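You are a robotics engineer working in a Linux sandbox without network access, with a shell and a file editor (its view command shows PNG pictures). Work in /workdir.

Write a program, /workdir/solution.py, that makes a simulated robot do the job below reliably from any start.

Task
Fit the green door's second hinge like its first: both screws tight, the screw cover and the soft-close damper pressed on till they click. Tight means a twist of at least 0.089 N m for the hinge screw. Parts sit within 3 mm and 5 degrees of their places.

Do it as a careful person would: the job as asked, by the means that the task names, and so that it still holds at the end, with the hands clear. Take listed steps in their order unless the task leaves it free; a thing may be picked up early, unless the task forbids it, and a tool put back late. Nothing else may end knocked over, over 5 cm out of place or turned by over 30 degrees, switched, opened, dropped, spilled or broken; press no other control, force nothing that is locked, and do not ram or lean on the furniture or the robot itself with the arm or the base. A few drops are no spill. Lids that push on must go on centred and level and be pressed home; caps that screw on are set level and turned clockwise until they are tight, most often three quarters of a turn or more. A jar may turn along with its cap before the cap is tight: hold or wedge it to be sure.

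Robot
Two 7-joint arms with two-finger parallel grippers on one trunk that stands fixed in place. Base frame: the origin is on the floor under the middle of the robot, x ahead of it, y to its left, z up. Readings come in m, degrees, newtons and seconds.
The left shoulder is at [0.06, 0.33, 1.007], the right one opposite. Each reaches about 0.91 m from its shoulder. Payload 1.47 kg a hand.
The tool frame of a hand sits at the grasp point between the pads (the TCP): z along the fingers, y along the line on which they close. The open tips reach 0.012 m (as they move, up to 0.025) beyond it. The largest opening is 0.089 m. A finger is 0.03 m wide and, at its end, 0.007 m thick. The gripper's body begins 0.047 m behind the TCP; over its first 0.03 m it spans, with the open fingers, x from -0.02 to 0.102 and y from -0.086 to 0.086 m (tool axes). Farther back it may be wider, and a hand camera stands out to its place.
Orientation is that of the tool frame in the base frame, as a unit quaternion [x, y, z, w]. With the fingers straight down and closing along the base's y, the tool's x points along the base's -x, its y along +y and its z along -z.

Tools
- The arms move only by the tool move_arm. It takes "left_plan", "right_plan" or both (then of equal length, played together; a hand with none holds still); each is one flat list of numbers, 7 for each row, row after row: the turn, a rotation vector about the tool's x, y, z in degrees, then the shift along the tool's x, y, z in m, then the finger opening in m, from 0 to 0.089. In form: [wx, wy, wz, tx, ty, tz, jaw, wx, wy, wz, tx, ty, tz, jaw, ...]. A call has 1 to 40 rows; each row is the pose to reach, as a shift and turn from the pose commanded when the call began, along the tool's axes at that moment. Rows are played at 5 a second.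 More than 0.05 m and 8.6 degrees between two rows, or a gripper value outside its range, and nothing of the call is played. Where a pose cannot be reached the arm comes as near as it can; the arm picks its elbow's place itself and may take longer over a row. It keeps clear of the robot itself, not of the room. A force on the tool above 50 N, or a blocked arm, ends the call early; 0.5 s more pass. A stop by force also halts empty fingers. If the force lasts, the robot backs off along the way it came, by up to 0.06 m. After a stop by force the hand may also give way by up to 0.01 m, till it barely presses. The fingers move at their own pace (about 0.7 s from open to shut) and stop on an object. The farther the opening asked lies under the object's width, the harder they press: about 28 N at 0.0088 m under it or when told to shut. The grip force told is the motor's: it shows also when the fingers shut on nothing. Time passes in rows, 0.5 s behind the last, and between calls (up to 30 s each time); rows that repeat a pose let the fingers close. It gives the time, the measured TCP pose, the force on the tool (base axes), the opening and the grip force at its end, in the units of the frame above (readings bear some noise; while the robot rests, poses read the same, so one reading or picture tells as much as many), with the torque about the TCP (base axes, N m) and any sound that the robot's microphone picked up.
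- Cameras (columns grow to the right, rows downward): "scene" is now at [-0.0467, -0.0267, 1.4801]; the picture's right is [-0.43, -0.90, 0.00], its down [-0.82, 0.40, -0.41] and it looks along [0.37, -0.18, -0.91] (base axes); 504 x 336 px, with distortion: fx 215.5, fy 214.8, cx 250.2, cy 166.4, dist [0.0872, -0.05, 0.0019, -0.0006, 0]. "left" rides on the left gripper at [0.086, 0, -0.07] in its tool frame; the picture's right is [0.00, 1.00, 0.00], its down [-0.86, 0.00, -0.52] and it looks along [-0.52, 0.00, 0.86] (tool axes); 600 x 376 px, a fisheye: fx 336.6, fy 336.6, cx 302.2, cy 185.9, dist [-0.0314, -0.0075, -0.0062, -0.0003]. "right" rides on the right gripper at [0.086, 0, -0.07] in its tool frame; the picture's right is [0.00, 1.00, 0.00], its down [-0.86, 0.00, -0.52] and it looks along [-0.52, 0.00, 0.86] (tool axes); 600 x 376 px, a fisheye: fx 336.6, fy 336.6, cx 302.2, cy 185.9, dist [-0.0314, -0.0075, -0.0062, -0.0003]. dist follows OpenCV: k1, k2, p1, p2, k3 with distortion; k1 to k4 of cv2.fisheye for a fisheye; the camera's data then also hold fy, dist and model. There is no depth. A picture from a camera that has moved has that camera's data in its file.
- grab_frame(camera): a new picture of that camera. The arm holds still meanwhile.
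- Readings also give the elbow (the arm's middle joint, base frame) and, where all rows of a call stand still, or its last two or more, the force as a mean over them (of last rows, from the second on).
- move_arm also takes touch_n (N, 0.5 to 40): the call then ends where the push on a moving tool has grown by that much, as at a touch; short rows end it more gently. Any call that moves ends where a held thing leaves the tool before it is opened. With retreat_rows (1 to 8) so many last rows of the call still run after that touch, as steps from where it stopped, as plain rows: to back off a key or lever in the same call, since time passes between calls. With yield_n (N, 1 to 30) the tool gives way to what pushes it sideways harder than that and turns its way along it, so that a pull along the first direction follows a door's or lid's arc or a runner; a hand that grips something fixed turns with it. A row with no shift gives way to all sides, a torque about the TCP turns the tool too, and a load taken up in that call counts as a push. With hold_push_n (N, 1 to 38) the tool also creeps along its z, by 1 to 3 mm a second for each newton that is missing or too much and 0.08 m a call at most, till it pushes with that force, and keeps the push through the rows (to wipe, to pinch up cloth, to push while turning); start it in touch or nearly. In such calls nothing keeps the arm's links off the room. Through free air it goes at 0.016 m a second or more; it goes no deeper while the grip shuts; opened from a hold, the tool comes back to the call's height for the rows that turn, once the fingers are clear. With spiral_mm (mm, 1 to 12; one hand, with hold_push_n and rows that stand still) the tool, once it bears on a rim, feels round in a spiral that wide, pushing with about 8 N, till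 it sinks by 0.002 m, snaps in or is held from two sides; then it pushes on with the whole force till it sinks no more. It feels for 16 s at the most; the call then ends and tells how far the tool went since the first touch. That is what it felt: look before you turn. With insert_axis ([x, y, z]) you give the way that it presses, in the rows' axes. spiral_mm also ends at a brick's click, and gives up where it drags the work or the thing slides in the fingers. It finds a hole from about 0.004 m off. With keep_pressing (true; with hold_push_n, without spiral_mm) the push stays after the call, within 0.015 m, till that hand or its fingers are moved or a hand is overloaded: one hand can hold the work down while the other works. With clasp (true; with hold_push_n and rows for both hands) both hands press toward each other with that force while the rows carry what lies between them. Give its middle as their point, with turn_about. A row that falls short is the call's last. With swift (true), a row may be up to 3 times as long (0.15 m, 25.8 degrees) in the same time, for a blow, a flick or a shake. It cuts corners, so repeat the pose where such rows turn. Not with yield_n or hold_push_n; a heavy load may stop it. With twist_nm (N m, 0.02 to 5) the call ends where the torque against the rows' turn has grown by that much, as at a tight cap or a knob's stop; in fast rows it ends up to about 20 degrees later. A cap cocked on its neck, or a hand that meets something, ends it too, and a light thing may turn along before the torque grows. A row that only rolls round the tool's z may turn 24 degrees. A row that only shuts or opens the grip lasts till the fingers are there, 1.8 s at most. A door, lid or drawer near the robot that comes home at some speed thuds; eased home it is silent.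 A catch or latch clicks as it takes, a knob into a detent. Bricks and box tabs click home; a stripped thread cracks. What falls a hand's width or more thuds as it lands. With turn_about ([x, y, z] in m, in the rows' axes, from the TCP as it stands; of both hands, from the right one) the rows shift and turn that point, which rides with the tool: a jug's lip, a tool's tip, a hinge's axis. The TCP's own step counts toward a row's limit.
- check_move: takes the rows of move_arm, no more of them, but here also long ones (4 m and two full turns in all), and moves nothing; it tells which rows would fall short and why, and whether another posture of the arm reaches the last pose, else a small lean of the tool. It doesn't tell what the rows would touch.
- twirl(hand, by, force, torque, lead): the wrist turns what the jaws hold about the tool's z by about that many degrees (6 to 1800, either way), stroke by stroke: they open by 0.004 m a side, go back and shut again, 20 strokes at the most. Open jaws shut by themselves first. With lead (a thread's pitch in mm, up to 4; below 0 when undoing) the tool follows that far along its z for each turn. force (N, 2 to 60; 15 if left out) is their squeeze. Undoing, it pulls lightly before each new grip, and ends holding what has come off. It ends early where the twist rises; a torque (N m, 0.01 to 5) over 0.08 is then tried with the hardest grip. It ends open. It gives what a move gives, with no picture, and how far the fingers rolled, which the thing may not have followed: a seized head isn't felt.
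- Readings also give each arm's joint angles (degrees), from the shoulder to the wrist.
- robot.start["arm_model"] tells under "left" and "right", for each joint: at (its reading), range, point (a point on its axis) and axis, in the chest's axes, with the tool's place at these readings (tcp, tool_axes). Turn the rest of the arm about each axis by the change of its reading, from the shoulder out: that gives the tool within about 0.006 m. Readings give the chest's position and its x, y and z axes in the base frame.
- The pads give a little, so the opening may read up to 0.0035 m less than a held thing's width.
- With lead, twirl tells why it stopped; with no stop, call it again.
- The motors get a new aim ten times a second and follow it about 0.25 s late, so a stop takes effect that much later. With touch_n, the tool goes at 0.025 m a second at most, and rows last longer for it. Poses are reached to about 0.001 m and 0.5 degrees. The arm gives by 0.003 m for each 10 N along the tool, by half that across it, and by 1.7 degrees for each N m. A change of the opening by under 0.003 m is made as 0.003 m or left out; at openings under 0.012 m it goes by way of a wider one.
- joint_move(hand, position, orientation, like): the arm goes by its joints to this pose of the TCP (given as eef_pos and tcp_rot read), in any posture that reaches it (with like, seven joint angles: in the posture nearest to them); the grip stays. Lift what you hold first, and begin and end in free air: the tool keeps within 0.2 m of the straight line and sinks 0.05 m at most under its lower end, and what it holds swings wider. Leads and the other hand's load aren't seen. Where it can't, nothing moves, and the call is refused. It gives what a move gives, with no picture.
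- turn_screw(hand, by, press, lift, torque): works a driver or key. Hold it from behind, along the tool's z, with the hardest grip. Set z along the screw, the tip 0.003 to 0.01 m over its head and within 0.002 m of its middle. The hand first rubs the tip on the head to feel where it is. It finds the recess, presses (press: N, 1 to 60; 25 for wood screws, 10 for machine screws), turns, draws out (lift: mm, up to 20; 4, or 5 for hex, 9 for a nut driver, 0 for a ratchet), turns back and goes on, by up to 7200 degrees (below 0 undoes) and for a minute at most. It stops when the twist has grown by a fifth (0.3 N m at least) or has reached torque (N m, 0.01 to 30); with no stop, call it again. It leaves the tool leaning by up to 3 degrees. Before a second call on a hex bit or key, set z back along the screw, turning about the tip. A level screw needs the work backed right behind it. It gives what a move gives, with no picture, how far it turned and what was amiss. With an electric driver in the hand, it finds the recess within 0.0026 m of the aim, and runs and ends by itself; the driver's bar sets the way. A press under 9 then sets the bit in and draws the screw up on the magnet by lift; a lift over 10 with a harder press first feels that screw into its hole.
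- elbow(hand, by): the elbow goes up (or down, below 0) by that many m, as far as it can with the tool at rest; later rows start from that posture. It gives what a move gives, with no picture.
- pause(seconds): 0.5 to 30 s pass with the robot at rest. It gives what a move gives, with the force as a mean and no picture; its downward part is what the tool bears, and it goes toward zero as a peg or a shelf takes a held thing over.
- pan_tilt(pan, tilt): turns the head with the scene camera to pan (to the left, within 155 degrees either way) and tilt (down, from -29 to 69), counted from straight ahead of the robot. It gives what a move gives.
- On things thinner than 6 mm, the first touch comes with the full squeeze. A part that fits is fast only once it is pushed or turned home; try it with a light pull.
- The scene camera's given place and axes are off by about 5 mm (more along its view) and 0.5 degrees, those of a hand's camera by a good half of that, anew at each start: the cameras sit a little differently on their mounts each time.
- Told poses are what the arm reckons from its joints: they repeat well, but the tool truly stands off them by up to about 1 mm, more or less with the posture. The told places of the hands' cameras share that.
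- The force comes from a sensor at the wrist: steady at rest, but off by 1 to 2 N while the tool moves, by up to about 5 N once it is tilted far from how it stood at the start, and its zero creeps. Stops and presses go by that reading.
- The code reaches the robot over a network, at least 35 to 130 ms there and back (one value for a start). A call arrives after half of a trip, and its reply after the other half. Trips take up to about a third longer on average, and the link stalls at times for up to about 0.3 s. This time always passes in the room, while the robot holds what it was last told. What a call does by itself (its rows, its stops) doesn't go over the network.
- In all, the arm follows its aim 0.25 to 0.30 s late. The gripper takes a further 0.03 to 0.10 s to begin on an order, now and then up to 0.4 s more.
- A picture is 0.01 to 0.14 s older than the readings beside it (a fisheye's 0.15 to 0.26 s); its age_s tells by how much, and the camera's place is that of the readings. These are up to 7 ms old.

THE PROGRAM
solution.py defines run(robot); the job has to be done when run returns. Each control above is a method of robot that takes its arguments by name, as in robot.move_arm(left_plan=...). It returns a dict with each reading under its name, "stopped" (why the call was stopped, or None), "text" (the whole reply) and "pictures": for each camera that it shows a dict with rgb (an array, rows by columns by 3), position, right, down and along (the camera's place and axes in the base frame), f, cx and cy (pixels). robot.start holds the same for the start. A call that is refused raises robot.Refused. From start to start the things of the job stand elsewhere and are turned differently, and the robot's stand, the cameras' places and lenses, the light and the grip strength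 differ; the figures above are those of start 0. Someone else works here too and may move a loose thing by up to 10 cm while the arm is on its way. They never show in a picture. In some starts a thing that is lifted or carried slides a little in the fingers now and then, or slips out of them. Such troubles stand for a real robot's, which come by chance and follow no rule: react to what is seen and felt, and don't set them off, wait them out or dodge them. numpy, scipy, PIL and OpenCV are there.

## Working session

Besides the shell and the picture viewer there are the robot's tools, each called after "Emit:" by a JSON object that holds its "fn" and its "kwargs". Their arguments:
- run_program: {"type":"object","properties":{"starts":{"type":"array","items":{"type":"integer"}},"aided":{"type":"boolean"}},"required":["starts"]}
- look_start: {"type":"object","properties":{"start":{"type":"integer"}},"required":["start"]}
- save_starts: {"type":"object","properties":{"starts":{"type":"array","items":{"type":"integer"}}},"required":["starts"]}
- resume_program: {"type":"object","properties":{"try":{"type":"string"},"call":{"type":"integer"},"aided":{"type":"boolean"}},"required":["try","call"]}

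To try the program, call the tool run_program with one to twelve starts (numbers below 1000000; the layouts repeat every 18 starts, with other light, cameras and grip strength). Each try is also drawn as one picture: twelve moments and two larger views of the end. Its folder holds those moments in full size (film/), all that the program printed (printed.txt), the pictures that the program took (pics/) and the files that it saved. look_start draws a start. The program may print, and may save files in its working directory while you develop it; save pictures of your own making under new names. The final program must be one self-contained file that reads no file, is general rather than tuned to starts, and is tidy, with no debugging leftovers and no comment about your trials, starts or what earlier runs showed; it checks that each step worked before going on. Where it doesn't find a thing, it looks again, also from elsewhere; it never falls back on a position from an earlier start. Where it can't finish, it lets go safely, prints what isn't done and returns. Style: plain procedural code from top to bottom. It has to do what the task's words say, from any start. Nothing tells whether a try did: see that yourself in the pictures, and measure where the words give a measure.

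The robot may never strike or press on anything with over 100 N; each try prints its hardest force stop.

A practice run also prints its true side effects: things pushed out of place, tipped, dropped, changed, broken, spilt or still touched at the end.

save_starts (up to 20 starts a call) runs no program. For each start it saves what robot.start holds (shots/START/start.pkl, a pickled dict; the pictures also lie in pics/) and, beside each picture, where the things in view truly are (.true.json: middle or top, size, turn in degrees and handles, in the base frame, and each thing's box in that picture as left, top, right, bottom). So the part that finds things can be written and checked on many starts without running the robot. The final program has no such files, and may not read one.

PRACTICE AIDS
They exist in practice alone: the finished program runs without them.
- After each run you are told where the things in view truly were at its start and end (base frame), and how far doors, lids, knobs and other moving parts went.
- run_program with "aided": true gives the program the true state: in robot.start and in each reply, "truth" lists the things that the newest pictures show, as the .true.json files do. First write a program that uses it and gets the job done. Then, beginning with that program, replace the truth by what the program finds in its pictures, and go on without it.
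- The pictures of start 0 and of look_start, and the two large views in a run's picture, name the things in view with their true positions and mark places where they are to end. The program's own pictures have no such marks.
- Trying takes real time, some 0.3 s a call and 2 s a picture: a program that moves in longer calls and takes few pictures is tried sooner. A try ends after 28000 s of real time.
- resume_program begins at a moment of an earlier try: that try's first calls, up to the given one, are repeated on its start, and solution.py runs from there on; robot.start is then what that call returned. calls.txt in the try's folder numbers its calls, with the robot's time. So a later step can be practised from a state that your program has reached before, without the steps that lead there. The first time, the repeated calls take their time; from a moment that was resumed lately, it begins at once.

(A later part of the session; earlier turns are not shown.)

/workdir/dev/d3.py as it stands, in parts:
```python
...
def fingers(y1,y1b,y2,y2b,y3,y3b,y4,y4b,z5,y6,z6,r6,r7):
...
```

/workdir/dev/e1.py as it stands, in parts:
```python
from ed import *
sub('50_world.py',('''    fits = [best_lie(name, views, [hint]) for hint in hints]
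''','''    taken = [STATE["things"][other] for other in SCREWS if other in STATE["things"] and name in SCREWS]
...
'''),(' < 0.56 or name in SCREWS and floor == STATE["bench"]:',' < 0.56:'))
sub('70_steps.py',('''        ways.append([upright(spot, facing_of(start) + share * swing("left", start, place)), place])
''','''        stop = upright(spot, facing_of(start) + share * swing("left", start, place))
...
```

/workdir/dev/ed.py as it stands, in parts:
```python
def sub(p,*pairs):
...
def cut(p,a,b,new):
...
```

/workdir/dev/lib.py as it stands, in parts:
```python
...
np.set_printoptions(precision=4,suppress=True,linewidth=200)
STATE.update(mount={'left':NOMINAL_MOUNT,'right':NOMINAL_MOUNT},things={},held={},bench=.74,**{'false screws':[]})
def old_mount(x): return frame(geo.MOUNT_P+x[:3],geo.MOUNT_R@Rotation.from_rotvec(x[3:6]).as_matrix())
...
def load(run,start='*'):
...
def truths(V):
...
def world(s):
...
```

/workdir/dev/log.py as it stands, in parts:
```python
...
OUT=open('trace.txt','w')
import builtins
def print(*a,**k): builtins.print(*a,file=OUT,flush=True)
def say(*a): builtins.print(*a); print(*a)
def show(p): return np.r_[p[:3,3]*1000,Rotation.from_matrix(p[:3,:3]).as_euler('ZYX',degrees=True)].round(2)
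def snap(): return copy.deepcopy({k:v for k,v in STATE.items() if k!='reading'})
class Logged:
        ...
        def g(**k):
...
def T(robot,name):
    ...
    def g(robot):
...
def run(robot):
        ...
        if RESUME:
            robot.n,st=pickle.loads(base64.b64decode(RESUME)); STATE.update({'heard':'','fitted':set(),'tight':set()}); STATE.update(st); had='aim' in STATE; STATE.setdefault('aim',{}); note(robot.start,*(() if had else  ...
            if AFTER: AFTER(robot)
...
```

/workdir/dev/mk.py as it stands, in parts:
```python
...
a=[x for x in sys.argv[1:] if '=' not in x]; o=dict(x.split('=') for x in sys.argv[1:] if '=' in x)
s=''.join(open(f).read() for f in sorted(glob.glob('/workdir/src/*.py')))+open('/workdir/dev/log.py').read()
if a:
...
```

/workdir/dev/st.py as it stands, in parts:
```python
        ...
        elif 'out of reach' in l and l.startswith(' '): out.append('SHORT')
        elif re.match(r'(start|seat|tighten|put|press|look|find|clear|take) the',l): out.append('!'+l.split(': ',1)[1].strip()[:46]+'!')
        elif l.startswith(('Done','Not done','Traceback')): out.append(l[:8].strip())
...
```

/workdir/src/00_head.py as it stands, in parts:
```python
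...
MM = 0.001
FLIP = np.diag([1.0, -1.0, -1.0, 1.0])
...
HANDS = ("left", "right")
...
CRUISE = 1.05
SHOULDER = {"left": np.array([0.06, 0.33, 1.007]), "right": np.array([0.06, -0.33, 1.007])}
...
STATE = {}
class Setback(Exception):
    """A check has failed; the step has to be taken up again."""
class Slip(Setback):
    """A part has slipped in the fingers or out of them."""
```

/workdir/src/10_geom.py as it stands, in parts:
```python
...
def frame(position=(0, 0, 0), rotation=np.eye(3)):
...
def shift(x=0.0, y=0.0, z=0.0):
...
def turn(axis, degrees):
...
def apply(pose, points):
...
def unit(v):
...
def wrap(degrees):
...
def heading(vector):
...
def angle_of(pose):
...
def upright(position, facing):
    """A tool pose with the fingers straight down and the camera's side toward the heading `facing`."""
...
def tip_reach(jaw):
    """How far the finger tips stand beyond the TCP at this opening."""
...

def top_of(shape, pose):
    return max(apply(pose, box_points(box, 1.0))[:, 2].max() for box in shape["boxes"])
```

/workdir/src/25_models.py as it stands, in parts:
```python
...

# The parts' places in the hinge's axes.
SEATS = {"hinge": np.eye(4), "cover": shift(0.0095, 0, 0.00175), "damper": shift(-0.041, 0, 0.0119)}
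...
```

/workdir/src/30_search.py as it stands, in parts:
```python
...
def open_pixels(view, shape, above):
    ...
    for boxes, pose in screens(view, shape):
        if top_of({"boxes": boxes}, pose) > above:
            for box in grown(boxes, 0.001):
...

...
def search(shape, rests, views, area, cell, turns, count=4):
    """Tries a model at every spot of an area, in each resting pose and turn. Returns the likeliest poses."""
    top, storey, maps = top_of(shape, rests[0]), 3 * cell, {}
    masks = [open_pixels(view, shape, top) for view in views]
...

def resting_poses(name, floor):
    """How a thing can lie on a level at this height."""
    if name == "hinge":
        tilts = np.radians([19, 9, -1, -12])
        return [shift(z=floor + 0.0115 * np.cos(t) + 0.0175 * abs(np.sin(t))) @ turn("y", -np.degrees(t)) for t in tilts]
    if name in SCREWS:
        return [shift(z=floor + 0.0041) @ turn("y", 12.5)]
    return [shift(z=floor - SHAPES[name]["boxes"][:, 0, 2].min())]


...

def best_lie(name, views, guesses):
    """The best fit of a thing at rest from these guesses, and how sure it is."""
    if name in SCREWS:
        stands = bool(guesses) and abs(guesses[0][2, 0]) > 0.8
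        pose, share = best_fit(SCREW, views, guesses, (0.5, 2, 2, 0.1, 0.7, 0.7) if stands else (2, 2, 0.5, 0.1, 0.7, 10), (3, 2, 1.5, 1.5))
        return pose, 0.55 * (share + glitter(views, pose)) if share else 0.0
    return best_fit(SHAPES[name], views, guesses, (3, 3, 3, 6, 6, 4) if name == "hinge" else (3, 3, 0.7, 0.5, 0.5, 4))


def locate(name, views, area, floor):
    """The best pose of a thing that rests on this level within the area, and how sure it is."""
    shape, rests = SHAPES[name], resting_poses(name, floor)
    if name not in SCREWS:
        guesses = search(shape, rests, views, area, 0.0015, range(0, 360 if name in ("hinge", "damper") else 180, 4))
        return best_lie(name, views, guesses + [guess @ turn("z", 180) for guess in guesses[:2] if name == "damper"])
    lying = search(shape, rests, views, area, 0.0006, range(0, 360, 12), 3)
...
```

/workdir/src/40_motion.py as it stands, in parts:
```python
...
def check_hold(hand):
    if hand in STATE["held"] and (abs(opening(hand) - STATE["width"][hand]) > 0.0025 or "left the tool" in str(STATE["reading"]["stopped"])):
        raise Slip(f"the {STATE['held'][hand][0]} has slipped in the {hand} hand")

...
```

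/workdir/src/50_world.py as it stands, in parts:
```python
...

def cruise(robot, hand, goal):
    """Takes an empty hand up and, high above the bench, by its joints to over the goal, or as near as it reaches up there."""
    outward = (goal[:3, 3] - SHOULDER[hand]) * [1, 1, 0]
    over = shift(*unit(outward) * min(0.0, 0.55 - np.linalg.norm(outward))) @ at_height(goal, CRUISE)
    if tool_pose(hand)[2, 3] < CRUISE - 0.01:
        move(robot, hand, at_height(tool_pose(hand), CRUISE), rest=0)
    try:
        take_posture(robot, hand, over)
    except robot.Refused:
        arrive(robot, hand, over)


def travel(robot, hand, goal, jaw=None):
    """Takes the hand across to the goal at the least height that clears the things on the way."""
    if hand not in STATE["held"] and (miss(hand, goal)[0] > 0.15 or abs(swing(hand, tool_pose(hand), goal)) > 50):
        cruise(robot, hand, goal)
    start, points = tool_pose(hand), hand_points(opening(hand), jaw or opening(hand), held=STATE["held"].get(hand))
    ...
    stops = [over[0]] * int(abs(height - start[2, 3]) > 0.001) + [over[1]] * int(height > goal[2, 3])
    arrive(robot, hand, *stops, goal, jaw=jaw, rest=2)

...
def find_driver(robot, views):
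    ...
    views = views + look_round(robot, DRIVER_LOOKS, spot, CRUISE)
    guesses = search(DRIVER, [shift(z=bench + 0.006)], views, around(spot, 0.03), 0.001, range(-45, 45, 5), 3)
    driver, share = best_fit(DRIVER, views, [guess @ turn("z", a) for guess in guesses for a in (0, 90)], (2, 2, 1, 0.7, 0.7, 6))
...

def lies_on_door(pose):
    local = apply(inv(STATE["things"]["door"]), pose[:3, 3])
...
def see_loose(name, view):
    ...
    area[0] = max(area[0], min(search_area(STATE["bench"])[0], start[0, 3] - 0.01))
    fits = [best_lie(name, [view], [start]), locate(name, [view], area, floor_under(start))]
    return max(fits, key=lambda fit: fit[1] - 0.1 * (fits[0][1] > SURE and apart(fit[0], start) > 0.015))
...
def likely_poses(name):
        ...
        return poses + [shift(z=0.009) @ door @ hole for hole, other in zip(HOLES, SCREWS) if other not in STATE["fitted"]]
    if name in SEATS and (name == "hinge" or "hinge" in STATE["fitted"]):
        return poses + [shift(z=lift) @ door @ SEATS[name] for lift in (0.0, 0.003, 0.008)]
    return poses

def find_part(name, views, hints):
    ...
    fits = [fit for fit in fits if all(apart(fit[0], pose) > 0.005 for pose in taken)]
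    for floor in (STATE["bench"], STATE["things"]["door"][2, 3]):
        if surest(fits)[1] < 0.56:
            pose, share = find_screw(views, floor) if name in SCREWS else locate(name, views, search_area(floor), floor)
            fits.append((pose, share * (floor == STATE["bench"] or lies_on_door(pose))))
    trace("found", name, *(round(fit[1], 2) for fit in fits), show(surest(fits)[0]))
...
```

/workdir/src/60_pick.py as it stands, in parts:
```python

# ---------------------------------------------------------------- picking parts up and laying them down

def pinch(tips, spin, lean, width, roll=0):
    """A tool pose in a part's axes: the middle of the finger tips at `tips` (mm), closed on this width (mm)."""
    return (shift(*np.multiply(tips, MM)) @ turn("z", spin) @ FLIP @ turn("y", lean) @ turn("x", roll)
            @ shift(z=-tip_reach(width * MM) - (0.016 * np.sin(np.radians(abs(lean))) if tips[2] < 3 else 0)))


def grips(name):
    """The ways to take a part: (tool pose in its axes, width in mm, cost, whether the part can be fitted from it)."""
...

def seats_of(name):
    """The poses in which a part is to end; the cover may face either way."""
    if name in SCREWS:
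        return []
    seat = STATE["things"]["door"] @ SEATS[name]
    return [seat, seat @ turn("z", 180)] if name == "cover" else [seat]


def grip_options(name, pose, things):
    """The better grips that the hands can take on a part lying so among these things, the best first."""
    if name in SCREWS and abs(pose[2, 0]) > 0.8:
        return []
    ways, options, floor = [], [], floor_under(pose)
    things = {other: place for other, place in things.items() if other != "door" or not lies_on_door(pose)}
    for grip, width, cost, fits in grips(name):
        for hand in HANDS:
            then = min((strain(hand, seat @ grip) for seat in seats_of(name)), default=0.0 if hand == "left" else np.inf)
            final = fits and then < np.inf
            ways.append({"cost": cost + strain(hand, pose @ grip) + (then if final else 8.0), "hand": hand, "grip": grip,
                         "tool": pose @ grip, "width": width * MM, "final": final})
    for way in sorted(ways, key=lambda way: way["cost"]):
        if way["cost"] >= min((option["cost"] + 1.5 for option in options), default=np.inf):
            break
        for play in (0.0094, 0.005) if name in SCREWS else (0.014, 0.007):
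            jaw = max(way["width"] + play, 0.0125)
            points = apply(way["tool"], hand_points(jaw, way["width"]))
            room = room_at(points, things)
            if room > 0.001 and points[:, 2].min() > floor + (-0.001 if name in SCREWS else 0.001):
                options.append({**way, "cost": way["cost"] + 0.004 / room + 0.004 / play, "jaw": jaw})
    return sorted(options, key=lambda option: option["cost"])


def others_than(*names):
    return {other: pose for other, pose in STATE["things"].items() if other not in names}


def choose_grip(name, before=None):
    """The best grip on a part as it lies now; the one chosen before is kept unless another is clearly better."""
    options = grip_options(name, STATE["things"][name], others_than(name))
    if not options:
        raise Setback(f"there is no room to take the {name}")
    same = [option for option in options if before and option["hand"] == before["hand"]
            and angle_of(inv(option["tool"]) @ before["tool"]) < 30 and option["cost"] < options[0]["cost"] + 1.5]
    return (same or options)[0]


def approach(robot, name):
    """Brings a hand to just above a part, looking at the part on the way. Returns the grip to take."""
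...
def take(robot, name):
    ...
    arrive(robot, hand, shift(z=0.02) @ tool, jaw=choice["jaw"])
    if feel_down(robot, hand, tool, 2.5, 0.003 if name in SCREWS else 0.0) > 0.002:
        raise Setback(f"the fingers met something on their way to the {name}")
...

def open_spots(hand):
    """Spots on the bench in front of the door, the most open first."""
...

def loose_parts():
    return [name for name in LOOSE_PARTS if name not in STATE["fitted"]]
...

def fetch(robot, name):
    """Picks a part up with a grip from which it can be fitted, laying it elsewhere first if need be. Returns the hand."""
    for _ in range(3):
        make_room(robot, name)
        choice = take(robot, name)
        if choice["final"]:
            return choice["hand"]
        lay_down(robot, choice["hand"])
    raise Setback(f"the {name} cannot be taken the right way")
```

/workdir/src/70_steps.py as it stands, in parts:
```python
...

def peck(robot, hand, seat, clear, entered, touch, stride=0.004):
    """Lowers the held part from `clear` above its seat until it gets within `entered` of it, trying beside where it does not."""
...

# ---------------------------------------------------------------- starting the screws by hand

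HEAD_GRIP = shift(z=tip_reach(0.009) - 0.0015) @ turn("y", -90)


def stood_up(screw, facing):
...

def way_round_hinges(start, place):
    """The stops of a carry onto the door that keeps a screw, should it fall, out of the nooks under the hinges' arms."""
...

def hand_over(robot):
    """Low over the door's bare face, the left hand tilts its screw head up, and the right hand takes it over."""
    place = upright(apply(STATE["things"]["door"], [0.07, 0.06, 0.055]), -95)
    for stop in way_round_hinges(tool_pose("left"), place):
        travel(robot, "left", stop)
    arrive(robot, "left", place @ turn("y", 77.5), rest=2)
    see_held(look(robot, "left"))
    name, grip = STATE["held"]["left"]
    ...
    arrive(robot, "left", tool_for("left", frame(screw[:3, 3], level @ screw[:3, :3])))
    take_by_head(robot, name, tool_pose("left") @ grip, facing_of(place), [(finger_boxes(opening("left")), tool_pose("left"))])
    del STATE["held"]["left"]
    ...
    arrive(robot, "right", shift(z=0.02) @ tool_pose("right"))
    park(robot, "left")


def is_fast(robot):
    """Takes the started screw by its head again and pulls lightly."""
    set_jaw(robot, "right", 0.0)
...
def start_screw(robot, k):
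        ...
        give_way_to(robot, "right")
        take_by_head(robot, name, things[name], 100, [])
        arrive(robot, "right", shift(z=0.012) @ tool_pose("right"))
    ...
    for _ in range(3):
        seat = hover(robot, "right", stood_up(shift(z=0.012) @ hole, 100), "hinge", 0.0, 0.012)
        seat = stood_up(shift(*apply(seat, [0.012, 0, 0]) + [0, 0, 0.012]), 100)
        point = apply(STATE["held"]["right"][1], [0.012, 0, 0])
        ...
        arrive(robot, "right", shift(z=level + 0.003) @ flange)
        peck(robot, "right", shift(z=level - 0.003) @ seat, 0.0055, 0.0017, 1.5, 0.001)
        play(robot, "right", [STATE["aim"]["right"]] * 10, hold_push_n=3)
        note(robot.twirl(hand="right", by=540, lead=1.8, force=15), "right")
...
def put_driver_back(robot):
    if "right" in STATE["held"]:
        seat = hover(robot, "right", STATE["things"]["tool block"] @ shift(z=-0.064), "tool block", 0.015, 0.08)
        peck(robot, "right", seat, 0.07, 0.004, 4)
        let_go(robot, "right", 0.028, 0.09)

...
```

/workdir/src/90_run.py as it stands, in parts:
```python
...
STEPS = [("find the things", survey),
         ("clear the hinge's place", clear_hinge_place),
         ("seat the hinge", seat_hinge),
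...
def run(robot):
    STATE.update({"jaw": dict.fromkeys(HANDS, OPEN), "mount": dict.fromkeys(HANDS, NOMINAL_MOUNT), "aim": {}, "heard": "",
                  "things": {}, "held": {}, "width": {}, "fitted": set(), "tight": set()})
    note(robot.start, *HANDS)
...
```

```bash
cd /workdir/dev; cat > e2.py <<'E'
from ed import *
sub('10_geom.py',('''def top_of(shape, pose):
    return max(apply(pose, box_points(box, 1.0))[:, 2].max() for box in shape["boxes"])
''','''def bounds(shape):
    return np.array([shape["boxes"][:, 0].min(0), shape["boxes"][:, 1].max(0)])


def heights(shape, pose):
    """The heights of the corners of a model's boxes."""
    return apply(pose, np.vstack([box_points(box, 1.0) for box in shape["boxes"]]))[:, 2]
'''))
sub('25_models.py',('''# The parts' places in the hinge's axes.''','''# How the cover and the damper can lie after a fall.
UPSETS = {"cover": [turn("y", 90), turn("y", 180)], "damper": [turn("x", 90), turn("x", -90), turn("x", 180), turn("y", -90)]}

# The parts' places in the hinge's axes.'''))
sub('30_search.py',('top_of({"boxes": boxes}, pose) > above','heights({"boxes": boxes}, pose).max() > above'),
('top_of(shape, rests[0])','heights(shape, rests[0]).max()'),
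('''def resting_poses(name, floor):
    """How a thing can lie on a level at this height."""''','''def resting_poses(name, floor, turns=(np.eye(4),)):
    """How a thing can lie on a level at this height: right way up, or turned as given."""'''),
('''    return [shift(z=floor - SHAPES[name]["boxes"][:, 0, 2].min())]
''','''    return [shift(z=floor - heights(SHAPES[name], rest).min()) @ rest for rest in turns]
'''))
cut('30_search.py','def best_lie','def locate','''def best_lie(name, views, guesses):
    """The best fit of a thing at rest from these guesses, and how sure it is."""
    up = np.abs(guesses[0][2, :3]).round() if guesses else np.zeros(3)
    if name in SCREWS:
        freedom = (0.5, 2, 2, 0.1, 0.7, 0.7) if up[0] else (2, 2, 0.5, 0.1, 0.7, 10)
        pose, share = best_fit(SCREW, views, guesses, freedom, (3, 2, 1.5, 1.5))
        share = 0.55 * (share + glitter(views, pose)) if share else 0.0
    else:
        freedom = (3, 3, 3, 6, 6, 4) if name == "hinge" else np.r_[3 - 2.3 * up, 0.5 + 3.5 * up]
        pose, share = best_fit(SHAPES[name], views, guesses, freedom)
    sunk = floor_under(pose) - heights(SHAPES[name], pose).min()
    return shift(z=sunk if 0 < sunk < 0.004 else 0.0) @ pose, share


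''')
cut('50_world.py','def cruise','def travel','''def cruise(robot, hand, goal):
    """Takes an empty hand up and, high above the bench, by its joints to over the goal, or as near as it reaches up there."""
    outward = (goal[:3, 3] - SHOULDER[hand]) * [1, 1, 0]
    over = shift(*unit(outward) * min(0.0, 0.55 - np.linalg.norm(outward))) @ at_height(goal, CRUISE)
    for _ in range(2):
        if tool_pose(hand)[2, 3] < CRUISE - 0.01:
            move(robot, hand, at_height(tool_pose(hand), CRUISE), rest=0)
    if tool_pose(hand)[2, 3] < CRUISE - 0.1:
        raise Setback(f"the {hand} hand does not come up")
    try:
        take_posture(robot, hand, over)
    except robot.Refused:
        arrive(robot, hand, over)


''')
sub('50_world.py',('arrive(robot, hand, *stops, goal, jaw=jaw, rest=2)','arrive(robot, hand, *stops, goal, jaw=jaw, rest=2, stride=0.02 if hand in STATE["held"] else 0.04)'))
cut('50_world.py','    guesses = search(DRIVER','def lies_on_door','''
    def red(pose):
        return colour_share(views, apply(pose, [[-x, 0, 0.105] for x in (0.022, 0.025, 0.028)]), 0).mean()

    guesses = search(DRIVER, [shift(z=bench + 0.006)], views, around(spot, 0.03), 0.001, range(0, 180, 5), 5)
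    guesses = [max((guess @ turn("z", a) for a in (0, 90, 180, 270)), key=red) for guess in guesses]
    driver = best_fit(DRIVER, views, guesses, (2, 2, 1, 0.7, 0.7, 6), (8, 5, 4, 3, 2))[0]
    driver, share = fit_pose(DRIVER, views, driver, (2, 2, 1, 0.7, 0.7, 6))
    guesses = [shift(*driver[:2, 3], bench + 0.07) @ turn("z", heading(driver[:3, 0]) + a) for a in range(0, 180, 9)]
    block, block_share = best_fit(TOOL_BLOCK, views, guesses, (1, 1, 0.5, 0.2, 0.2, 4))
    trace("driver", round(share, 2), red(driver), round(block_share, 2), show(driver), show(block))
    if share > 0.5 and red(driver) > 0.2:
        things["driver"] = driver
        things["tool block"] = min((block, block @ turn("z", 180)), key=lambda pose: angle_of(inv(driver) @ pose))


''')
sub('50_world.py',('''    if name in SEATS and (name == "hinge" or "hinge" in STATE["fitted"]):
        return poses + [shift(z=lift) @ door @ SEATS[name] for lift in (0.0, 0.003, 0.008)]
''','''    if name == "hinge":
        return poses + [door @ shift(x=-0.02) @ turn("y", -degrees) @ shift(0.02, 0, lift)
                        for degrees, lift in ((0, 0.0), (0, 0.011), (10, 0.0), (20, 0.0), (33, 0.0), (25, 0.01))]
    if name in SEATS and "hinge" in STATE["fitted"]:
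        return poses + [shift(z=lift) @ door @ SEATS[name] for lift in (0.0, 0.003, 0.008)]
'''))

cut('60_pick.py','def grips','def seats_of','''def is_upset(name, pose):
    return name in UPSETS and pose[2, 2] < 0.5


def at_station(pose):
    """Whether a thing lies in the open middle of the door's face, from where it cannot fall far or into a nook."""
    x, y = apply(inv(STATE["things"]["door"]), pose[:3, 3])[:2]
    return lies_on_door(pose) and 0.035 < x < 0.12 and 0.0 < y < 0.16


def upset_grips(name, pose):
    """The ways to take a part that lies on its side or its back. From the fitting ones, a tilt of the hand rights it."""
    low, high = bounds(SHAPES[name])
    down, size, ways = -np.eye(3)[np.abs(pose[2, :3]).argmax()] * np.sign(pose[2, :3]), high - low, []
    foot = (low + high) / 2 + down * (np.abs(down) @ size / 2 - 0.002)
    for across, offset in itertools.product(np.vstack([np.eye(3), -np.eye(3)]), (0.009, 0.0, -0.009)):
        out, width = np.cross(across, down), np.abs(across) @ size
        rights = offset > 0 and (out[2] > 0.5 or (down[2] > 0.5 and width == size.max()))
        grip = frame(foot + offset * out - tip_reach(width) * down, np.c_[out, across, down])
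        ways += [(grip, width / MM, 100 * abs(offset) + 10 * width, rights)] * int(out.any())
    return ways


def grips(name, pose):
    """The ways to take a part: (tool pose in its axes, width in mm, cost, whether the work can go on from it)."""
    if is_upset(name, pose):
        return upset_grips(name, pose)
    if name == "hinge":
        return [(pinch((x, 0, z), spin, lean, 16, roll), 16, abs(x + 40) / 15 + abs(z - 6) / 6 + spin / 200 + abs(roll) / 3, True)
                for x in (-40, -48, -57) for z in (6, 10.5) for spin in (0, 180) for lean in (0, 9, -9, 18, -18) for roll in (0, 7, -7)]
    if name == "damper":
        return ([(pinch((x, 0, z), spin, lean, 21.2), 21.2, abs(x) / 8 + (z - 8) / 8 + spin / 400 + abs(lean) / 15, True)
                 for x in (0, -7, 7) for z in (8, 13) for spin in (0, 180) for lean in (0, 12, -12, 22, -22)]
                + [(pinch((6.5, y, 8), spin, lean, 43.3), 43.3, 1 + abs(y) / 10, False)
                   for y in (0, -10, 10) for spin in (90, -90) for lean in (0, 15, -15)])
    if name == "cover":
        return ([(pinch((x, 0, 2), spin, 0, 61.4), 61.4, abs(x) / 6, True) for x in (0, -4, 4, -8, 8) for spin in (0, 180)]
                + [(pinch((0, y, 2), spin, lean, 16.2, roll), 16.2, abs(y) / 25 + abs(roll) / 3, False)
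                   for y in (0, -12, 12, -24, 24, -34, 34) for spin in (90, -90) for lean in (0, 12, -12) for roll in (0, 7, -7)])
    # A screw is carried by its head; by the end of its shank, which is a weak hold, it is only lifted to be handed over.
    level = turn("y", -12.5)
    return ([(level @ pinch((x, 0, abs(roll) / 5 - 4.1), spin, 0, 5, roll), 9, abs(x + 2) / 12 + abs(roll) / 3, False)
             for x in (-2, 4, 9, -8, -13) for spin in (0, 180) for roll in (0, 7, -7)]
            + [(level @ pinch((19.5, 0, -4.1), spin, 0, 5), 4.6, 4, spin == 180) for spin in (0, 180)]
            + [(level @ pinch((4, 0, abs(roll) / 5 - 4.1), spin, 0, 16, roll) @ shift(x * MM), 16.5,
                4 + abs(x) / 10 + abs(roll) / 4 + 2 * (spin % 90 > 0), False)
               for x in (0, -6, 6, -11, 11) for spin in range(0, 360, 18) if spin % 180 for roll in (0, 7, -7)])


''')
cut('60_pick.py','def seats_of','def others_than','''def seats_of(name):
    """The poses in which a part is to end; the cover may face either way."""
    seat = STATE["things"]["door"] @ SEATS[name]
    return [seat, seat @ turn("z", 180)] if name == "cover" else [seat]


def needs_tilt(name, pose):
    return name in SCREWS or is_upset(name, pose)


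def strain_after(name, pose, hand, grip):
    """A cost for the work that follows on a grip: the left hand's tilt at the station, or the fitting."""
    if needs_tilt(name, pose):
        return abs(wrap(facing_of(pose @ grip) - TILT_FACING)) / 90 if hand == "left" and at_station(pose) else np.inf
    return min(strain(hand, seat @ grip) for seat in seats_of(name))


def grip_options(name, pose, things, like=None):
    """The better grips that the hands can take on a part lying so among these things, the best first.
    With `like`, only those of the same hand and about the same turn as that grip."""
    if name in SCREWS and abs(pose[2, 0]) > 0.8:
        return []
    ways, options, floor = [], [], STATE["bench"] + 0.001
    if name in SCREWS:
        floor = floor_under(pose) - 0.001
        things = {other: place for other, place in things.items() if other != "door" or not lies_on_door(pose)}
    for grip, width, cost, leads_on in grips(name, pose):
        for hand in HANDS:
            then = strain_after(name, pose, hand, grip) if leads_on else np.inf
            if not like or (hand == like["hand"] and angle_of(inv(pose @ grip) @ like["tool"]) < 30):
                ways.append({"cost": cost + strain(hand, pose @ grip) + min(then, 10.0), "hand": hand, "grip": grip,
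                             "tool": pose @ grip, "width": width * MM, "final": then < np.inf})
    for way in sorted(ways, key=lambda way: way["cost"]):
        if way["cost"] >= min((option["cost"] for option in options), default=np.inf):
            break
        for play in (0.0094, 0.005) if name in SCREWS else (0.014, 0.007):
            jaw = max(way["width"] + play, 0.0125)
            points = apply(way["tool"], hand_points(jaw, way["width"]))
            room = room_at(points, things)
            if room > 0.001 and points[:, 2].min() > floor:
                options.append({**way, "cost": way["cost"] + 0.004 / room + 0.004 / play, "jaw": jaw})
    return sorted(options, key=lambda option: option["cost"])


''')
cut('60_pick.py','def choose_grip','def approach','''def choose_grip(name, before=None):
    """The best grip on a part as it lies now; one like that chosen before is kept as long as it can be taken."""
    pose, things = STATE["things"][name], others_than(name)
    options = grip_options(name, pose, things, before) or grip_options(name, pose, things)
    if not options:
        raise Setback(f"there is no room to take the {name}")
    return options[0]


''')
sub('60_pick.py',('''0.003 if name in SCREWS else 0.0) > 0.002:''','''0.003 if name in SCREWS else 0.0) > 0.0033:'''),
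('''# ---------------------------------------------------------------- picking parts up and laying them down
''','''# ---------------------------------------------------------------- picking parts up and laying them down

# Where, in the door's axes, and facing which way the left hand can be tilted until it lies nearly level.
STATION, TILT_FACING = (0.07, 0.06), -95

'''))
cut('60_pick.py','def open_spots','def loose_parts','''def open_spots(hand, on_door):
    """Spots on the door's face or on the bench in front of it, the most open first."""
    door, here = STATE["things"]["door"], tool_pose(hand)[:3, 3]
    if on_door:
        spots = [apply(door, [STATION[0], STATION[1] + y, 0.0]) for y in (0.0, 0.07, -0.035, 0.035)]
        return sorted(spots, key=lambda spot: -min(0.04, room_at(spot[None], others_than("door"))))
    crowd = [STATE["things"], with_hinge_fitted(STATE["things"])]
    spots = [apply(door, [x, y, -0.022]) for x in np.arange(-0.15, -0.06, 0.015) for y in np.arange(-0.14, 0.3, 0.015)]
    return sorted(spots, key=lambda spot: 0.03 * np.linalg.norm(spot - here) - min(0.06, *(room_at(spot[None], things) for things in crowd)))


def lay_down(robot, hand):
    """Lays the held part in an open spot, turned so that it is easy to take for the work that follows."""
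    name, grip = STATE["held"][hand]
    on_door = needs_tilt(name, FLIP @ grip)
    spots, now = open_spots(hand, on_door), others_than("door" if on_door else name)
    later = STATE["things"] if name == "hinge" else with_hinge_fitted(STATE["things"])
    rests = resting_poses(name, spots[0][2], [np.eye(4)] + UPSETS.get(name, []) + [turn("y", -90)])
    rest = rests[0] if name == "hinge" else max(rests, key=lambda rest: rest[2, :3] @ (FLIP @ grip)[2, :3])
    centre = shift(*-apply(rest, bounds(SHAPES[name]).mean(0)) * [1, 1, 0])
    points = hand_points(opening(hand) + 0.012, held=(name, grip))
    for spot in spots[:24]:
        poses = [shift(*spot[:2]) @ turn("z", degrees) @ centre @ rest for degrees in range(0, 360, 30)]
        rated = [(strain(hand, pose @ inv(grip)) + options[0]["cost"], k) for k, pose in enumerate(poses)
                 if strain(hand, pose @ inv(grip)) < np.inf and room_at(apply(pose @ inv(grip), points), now) > 0.005
                 for options in [grip_options(name, pose, later)] if options and options[0]["final"]]
        if rated:
            tool = poses[min(rated)[1]] @ inv(grip)
            break
    else:
        tool = upright((*spots[0][:2], 1.0), heading(spots[0] - SHOULDER[hand]))
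    tool = shift(z=spots[0][2] - apply(tool, points)[:, 2].min()) @ tool
    travel(robot, hand, shift(z=0.016) @ tool)
    feel_down(robot, hand, tool, 2.5, 0.003, 0.002)
    let_go(robot, hand)


def tilt_left_hand(robot, degrees):
    """Takes the left hand low over the door's face to the station and tilts it there, the camera's side up."""
    place = upright(apply(STATE["things"]["door"], [*STATION, 0.055]), TILT_FACING)
    travel(robot, "left", shift(z=-0.018) @ place)
    arrive(robot, "left", place @ turn("y", degrees), rest=2)


def turn_over(robot):
    """Tips the part in the left hand over by most of a quarter turn and sets it down so, for it to fall on that face."""
    name, grip = STATE["held"]["left"]
    tilt_left_hand(robot, 68)
    tool = STATE["aim"]["left"]
    lowest = apply(tool, hand_points(opening("left"), held=(name, grip)))[:, 2].min()
    feel_down(robot, "left", shift(z=STATE["things"]["door"][2, 3] - lowest) @ tool, 2.5, 0.008, 0.002)
    let_go(robot, "left", 0.014, 0.04)
    arrive(robot, "left", upright(tool_pose("left")[:3, 3] + [0, 0, 0.04], TILT_FACING))
    find_parts(robot, [name])


''')
cut('60_pick.py','def fetch',None,'''def fetch(robot, name):
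    """Picks a part up so that the work can go on, righting it or laying it elsewhere first if need be. Returns the hand."""
    for _ in range(7):
        make_room(robot, name)
        upset = is_upset(name, STATE["things"][name])
        choice = take(robot, name)
        if not choice["final"]:
            lay_down(robot, choice["hand"])
        elif upset:
            turn_over(robot)
        else:
            return choice["hand"]
    raise Setback(f"the {name} cannot be taken the right way")
''')
cut('70_steps.py','def peck','# ---------------------------------------------------------------- starting the screws','''def peck(robot, hand, seat, clear, entered, touch, stride, offsets=PECKS):
    """Lowers the held part from `clear` above its seat, trying beside where it does not get within `entered` of it.
    Tells whether it went in."""
    for x, y in offsets:
        goal = shift(x * MM, y * MM) @ tool_for(hand, seat)
        arrive(robot, hand, shift(z=clear) @ goal, rest=2)
        left = feel_down(robot, hand, goal, touch, stride=stride)
        trace("peck", x, y, round(left * 1000, 1), show(inv(seat) @ tool_pose(hand) @ STATE["held"][hand][1]))
        if left < entered:
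            return True
        arrive(robot, hand, at_height(tool_pose(hand), goal[2, 3] + clear + 0.002), stride=0.01)
    return False


def insert(robot, hand, seat, work, sight, *feel):
    """Puts the held part into its hole in the work; after a few vain tries it is looked at again."""
    for offsets in (PECKS[:4], PECKS[:1] + PECKS[4:7], PECKS[7:]):
        seen = hover(robot, hand, seat, work, *sight)
        if peck(robot, hand, seen, *feel, offsets):
            return seen
    raise Setback(f"the {STATE['held'][hand][0]} does not go in")


# ---------------------------------------------------------------- the hinge

def lay_out(robot):
    """Lays the screws ready on the door's face, and moves the parts away that the fitted hinge would put out of reach."""
    things = STATE["things"]
    for name in SCREWS:
        if not at_station(things[name]):
            make_room(robot, name)
            lay_down(robot, take(robot, name)["hand"])
    for name in ("cover", "damper"):
        now, later = (grip_options(name, things[name], others) for others in (others_than(name), with_hinge_fitted(others_than(name))))
        if now and (not later or later[0]["cost"] > now[0]["cost"] + 2):
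            lay_down(robot, take(robot, name)["hand"])


def seat_hinge(robot):
    """Lowers the cup into the bore, slowly: a push on the bore's rim would turn the hinge in the fingers."""
    things, hand = STATE["things"], fetch(robot, "hinge")
    things["hinge"] = seat = insert(robot, hand, things["door"], "door", (0.03, 0.035), 0.014, 0.0022, 2.0, 0.001)
    let_go(robot, hand)
    things["hinge"] = seat
    error = inv(seat) @ see_fixed("hinge", look(robot, hand))
    if np.linalg.norm(error[:2, 3]) > 0.002 or error[2, 3] > 0.003 or abs(heading(error[:3, 0])) > 2:
        raise Setback("the hinge does not sit right in its bore")
    things["hinge"] = things["door"]
    STATE["fitted"].add("hinge")


''')
sub('70_steps.py',('things["hinge"] = seat = insert','seat = insert'))
cut('70_steps.py','def way_round_hinges','    see_held(look(robot, "left"))','''def hand_over(robot):
    """Low over the door's bare face, the left hand tilts its screw head up, and the right hand takes it over."""
    tilt_left_hand(robot, 77.5)
''')
sub('70_steps.py',('tool_pose("left") @ grip, facing_of(place), [','tool_pose("left") @ grip, TILT_FACING, ['),
('''    park(robot, "left")


def is_fast''','''    park(robot, "left")
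    travel(robot, "right", upright(apply(STATE["things"]["door"], [*STATION, 0.054]), SCREW_FACING))


def is_fast'''),
('''HEAD_GRIP = shift(z=tip_reach(0.009) - 0.0015) @ turn("y", -90)
''','''HEAD_GRIP = shift(z=tip_reach(0.009) - 0.0015) @ turn("y", -90)
SCREW_FACING = 100
'''),
('things[name], 100, [])','things[name], SCREW_FACING, [])'),('@ hole, 100), "hinge"','@ hole, SCREW_FACING), "hinge"'),('+ [0, 0, 0.012]), 100)','+ [0, 0, 0.012]), SCREW_FACING)'),
('''        peck(robot, "right", shift(z=level - 0.003) @ seat, 0.0055, 0.0017, 1.5, 0.001)
''','''        if not peck(robot, "right", shift(z=level - 0.003) @ seat, 0.0055, 0.0017, 1.5, 0.001):
            continue
'''),
('''        seat = hover(robot, "right", STATE["things"]["tool block"] @ shift(z=-0.064), "tool block", 0.015, 0.08)
        peck(robot, "right", seat, 0.07, 0.004, 4)
''','''        insert(robot, "right", STATE["things"]["tool block"] @ shift(z=-0.064), "tool block", (0.015, 0.08), 0.07, 0.004, 4, 0.004)
'''))
sub('90_run.py',('''("clear the hinge's place", clear_hinge_place)''','''("lay the parts out", lay_out)'''))
E
python3 e2.py
python3 - <<'E'
s=open('/workdir/dev/log.py').read()
s=s.replace('''def print(*a,**k): builtins.print(*a,file=OUT,flush=True)
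def say(*a): builtins.print(*a); print(*a)''','''def trace(*a,**k): builtins.print(*a,file=OUT,flush=True)
def say(*a): builtins.print(*a); trace(*a)''')
head,rest=s.split('def show(p)',1); import re
rest=re.sub(r'(?<![\w.])print\(','trace(',rest)
open('/workdir/dev/log.py','w').write(head+'print=say\ndef show(p)'+rest)
s=open('/workdir/dev/lib.py').read()
open('/workdir/dev/lib.py','w').write(s+'\ntrace=print\n')
s=open('/workdir/dev/st.py').read().replace('(start|seat|','(start|lay|seat|')
open('/workdir/dev/st.py','w').write(s)
E
cat > a2.py <<'E'
from lib import *
import glob,re,time
from multiprocessing import Pool
def job(f):
    global look_round,trace
    r,s=re.search(r'(\d+)_start(\d+)',f).groups()
    V=load(r,s); 
    k=[i for i,v in enumerate(V) if 'driver' in v['state']['things']]
    if not k: return r,s,None
    k=k[0]; STATE.update(V[k]['state']); old=STATE['things']['driver']; out=[]
    look_round=lambda *a:[]; trace=lambda *a:out.append(a)
    STATE['things']={n:p for n,p in STATE['things'].items() if n in('door','fittings','keep off')}
    find_driver(None,V[:k]); T=truths(V[:k])['tool block'][0]
    a=out[0]; return r,s,k,a[1],round(a[2],2),a[3],(a[4][:2]-np.array(T['centre'][:2])*1000).round(1),round(wrap(a[4][3]-T['yaw']-90),1),round((a[5][3]-T['yaw'])%180-90,1)
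if __name__=='__main__':
    with Pool(4) as p:
        for x in p.imap(job,sorted(glob.glob('/workdir/runs/04[03]_start*')+glob.glob('/workdir/runs/038_start*'))): print(*x)
E
nproc; time python3 a2.py
```

```text
2multiprocessing.pool.RemoteTraceback: 
"""
Traceback (most recent call last):
  File "/workdir/dev/a2.py", line 13, in job
    find_driver(None,V[:k]); T=truths(V[:k])['tool block'][0]
    ~~~~~~~~~~~^^^^^^^^^^^^
  File "<string>", line 862, in find_driver
  File "<string>", line 824, in look_round
  File "<string>", line 793, in give_way_to
  File "<string>", line 786, in park
  File "<string>", line 613, in tool_pose
KeyError: 'reading'
"""

The above exception was the direct cause of the following exception:

Traceback (most recent call last):
  File "/workdir/dev/a2.py", line 17, in <module>
    for x in p.imap(job,sorted(glob.glob('/workdir/runs/04[03]_start*')+glob.glob('/workdir/runs/038_start*'))): print(*x)
             ~~~~~~^^^^^^^^^^^^^^^^^^^^^^^^^^^^^^^^^^^^^^^^^^^^^^^^^^^^^^^^^^^^^^^^^^^^^^^^^^^^^^^^^^^^^^^^^^^^
KeyError: 'reading'

real	0m1.235s
user	0m1.675s
sys	0m0.423s
```

```bash
cd /workdir/dev; sed -i 's/^from lib import \*/exec(open("\/workdir\/dev\/lib.py").read())/; s/Pool(4)/Pool(2)/' a2.py; time OMP_NUM_THREADS=1 python3 a2.py
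```

```text
038 0 8 0.74 0.62 0.41 [ 0.8 -0.5] -0.1 0.1
038 1 8 0.68 0.73 0.47 [-0.3  0.3] -0.6 -0.2
038 10 8 0.73 0.72 0.49 [-0.7 -0.6] -1.1 -0.6
038 11 8 0.74 0.56 0.41 [-0.  -0.7] 0.3 0.7
038 2 8 0.75 0.73 0.49 [-0.7 -1.3] -0.2 -0.0
038 3 8 0.68 0.77 0.48 [-0.4 -0.1] -0.8 -0.3
038 4 8 0.77 0.62 0.46 [-0.1 -0.1] -0.6 -0.3
038 5 8 0.72 0.72 0.5 [ 0.8 -0.9] -0.9 -0.2
038 6 8 0.79 0.67 0.53 [-0.2 -0.4] -0.5 -0.3
038 7 8 0.7 0.73 0.52 [-0.2  0.6] -0.5 -0.2
038 8 8 0.7 0.77 0.45 [-0.3 -0.5] 0.1 0.6
038 9 8 0.75 0.62 0.48 [-0.4  0.7] -0.2 0.2
040 11 8 0.74 0.56 0.42 [ 0.4 -1.5] -0.3 0.3
040 12 16 0.68 0.49 0.42 [ 0.7 -0.1] -0.2 -0.3
040 13 8 0.75 0.67 0.49 [0.9 1.1] -0.2 0.1
040 14 8 0.78 0.62 0.45 [0.4 0.2] -0.3 -0.4
040 15 8 0.77 0.73 0.51 [-0.5  1. ] -0.0 0.4
040 16 8 0.78 0.67 0.5 [ 0.4 -0.5] -0.1 0.4
040 17 8 0.7 0.62 0.43 [ 0.3 -0. ] 0.5 0.4
040 4 8 0.78 0.62 0.46 [-0.6  0.2] -0.5 -0.4
040 6 8 0.8 0.67 0.51 [-0.4 -0.7] -0.6 -0.3
040 7 8 0.72 0.73 0.53 [-0.6 -0.1] -0.7 -0.4
040 8 8 0.69 0.77 0.44 [-0.8 -0.3] 0.4 0.5
040 9 8 0.75 0.62 0.44 [-0.3  0.5] -0.2 0.0
043 11 8 0.73 0.56 0.42 [-0. -0.] 0.1 0.4
043 12 16 0.66 0.49 0.41 [1.4 0.1] -0.3 -0.4
043 26 8 0.78 0.77 0.46 [-0.2 -0.1] 0.1 0.4
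043 27 8 0.71 0.62 0.42 [-0.7 -0.7] -0.5 0.1
043 29 8 0.78 0.56 0.44 [0.1 0.3] 0.3 0.5
043 30 8 0.76 0.36 0.49 [0.8 0.1] 0.1 -0.2
043 33 8 0.75 0.73 0.51 [-0.9  0. ] 0.2 0.3
043 4 8 0.71 0.62 0.45 [1.5 0.1] -0.1 -0.3
043 5 8 0.71 0.72 0.48 [ 0.5 -0.3] -0.8 -0.2
043 9 8 0.75 0.62 0.47 [-0.1 -0.4] -0.6 -0.1
real	0m43.070s
user	1m23.140s
sys	0m1.408s
```

```bash
cd /workdir/dev; cat > e2.py <<'E'
from ed import *
sub('30_search.py',('''def resting_poses(name, floor, turns=(np.eye(4),)):
    """How a thing can lie on a level at this height: right way up, or turned as given."""''','''def resting_poses(name, floor, lie=np.eye(4)):
    """How a thing can rest on a level at this height: right way up, or turned as given."""'''),
('''    return [shift(z=floor - heights(SHAPES[name], rest).min()) @ rest for rest in turns]
''','''    return [shift(z=floor - heights(SHAPES[name], lie).min()) @ lie]


def lie_of(name, pose):
    """Which of its ways to lie a part in this pose is nearest to."""
    return max([np.eye(4)] + UPSETS.get(name, []), key=lambda lie: lie[2, :3] @ pose[2, :3])
'''),
('def locate(name, views, area, floor):','def locate(name, views, area, floor, lie=np.eye(4)):'),
('SHAPES[name], resting_poses(name, floor)','SHAPES[name], resting_poses(name, floor, lie)'))
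sub('50_world.py',('locate(name, [view], area, floor_under(start))]','locate(name, [view], area, floor_under(start), lie_of(name, start))]'),
('''    for floor in (STATE["bench"], STATE["things"]["door"][2, 3]):
        if surest(fits)[1] < 0.56:
            pose, share = find_screw(views, floor) if name in SCREWS else locate(name, views, search_area(floor), floor)
''','''    lies = [np.eye(4)] + UPSETS.get(name, []) * (name in STATE["fallen"])
    for floor, lie in itertools.product((STATE["bench"], STATE["things"]["door"][2, 3]), lies):
        if surest(fits)[1] < 0.56 or len(lies) > 1:
            pose, share = find_screw(views, floor) if name in SCREWS else locate(name, views, search_area(floor), floor, lie)
'''))
sub('60_pick.py',('''    rests = resting_poses(name, spots[0][2], [np.eye(4)] + UPSETS.get(name, []) + [turn("y", -90)])
    rest = rests[0] if name == "hinge" else max(rests, key=lambda rest: rest[2, :3] @ (FLIP @ grip)[2, :3])
''','''    rest = resting_poses(name, spots[0][2], lie_of(name, FLIP @ grip))[0]
'''))
sub('40_motion.py',('''        raise Slip(f"the {STATE['held'][hand][0]} has slipped in the {hand} hand")''','''        name = STATE["held"][hand][0]
        STATE["fallen"].add(name)
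        raise Slip(f"the {name} has slipped in the {hand} hand")'''))
sub('90_run.py',('"fitted": set(), "tight": set()})','"fallen": set(), "fitted": set(), "tight": set()})'))
E
python3 e2.py; sed -i "s/'heard':'','fitted':set()/'heard':'','fallen':set(),'fitted':set()/" log.py; sed -i "s/bench=.74,/bench=.74,fallen=set(),/" lib.py
cat > x_turn.py <<'E'

_ug=upset_grips; _iu=is_upset; FORCE=[None]
def is_upset(name,pose): return name==FORCE[0] or _iu(name,pose)
def upset_grips(name,pose):
    W=_ug(name,pose)
    if pose[2,2]>.5: W=[(g,w,c,w>40 and abs(c-.9-w/100)<1e-6 and k%3==0) for k,(g,w,c,r) in enumerate(W)]
    elif abs(pose[2,2])<.5 and FORCE[1]: W=[(g,w,c,w>40 and k%3==0 and g[2,0]<-.5) for k,(g,w,c,r) in enumerate(W)]
    return W
def tumble(name,n,wrong):
    def step(robot):
        STATE['fallen'].add(name); FORCE[:]=[name,wrong]
        for _ in range(3):
            c=take(robot,name)
            if c['final']: break
            lay_down(robot,c['hand'])
        turn_over(robot); trace('TURNED',name,show(STATE['things'][name]),[t for t in robot.truth if name in t['name']])
        p=STATE['things'][name][:3,3]
        look_round(robot,(('left',0,.02,-95),('left',-.02,0,0),('right',0,-.02,85),('right',0.02,0,170)),p,.83)
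    return ('lay the %s over %d'%(name,n),step)
def back(name):
    def step(robot):
        FORCE[:]=[None,False]; lay_down(robot,take(robot,name)['hand'])
    return ('lay the %s back'%name,step)
def AFTER(robot): pass
_survey=survey
def pick_plan(robot):
    _survey(robot)
    name='cover' if STATE['things']['door'][1,3]>-.08 else 'damper'
    work(robot,[('lay the parts out',lay_out),('seat the hinge',seat_hinge),('start the first screw',lambda r:start_screw(r,0)),('start the second screw',lambda r:start_screw(r,1))]+[tumble(name,k,k==1) for k in range(4)]+[back(name)])
STEPS[:]=[('find the things',pick_plan)]
E
python3 - <<'E'
import pickle
w=pickle.load(open('/workdir/dev/world.pkl','rb'))
print({s:(w[s]['door'][:2,3]*1000).round().tolist() for s in range(18)})
E
python3 mk.py ex=x_turn.py
```

```text
{0: [415.0, -55.0], 1: [465.0, -105.0], 2: [415.0, -6.0], 3: [414.0, -55.0], 4: [415.0, -55.0], 5: [415.0, -55.0], 6: [415.0, -55.0], 7: [414.0, -55.0], 8: [464.0, -156.0], 9: [465.0, -105.0], 10: [415.0, -55.0], 11: [415.0, -55.0], 12: [415.0, -105.0], 13: [415.0, -5.0], 14: [415.0, -55.0], 15: [465.0, -105.0], 16: [415.0, -56.0], 17: [414.0, -55.0]}
```

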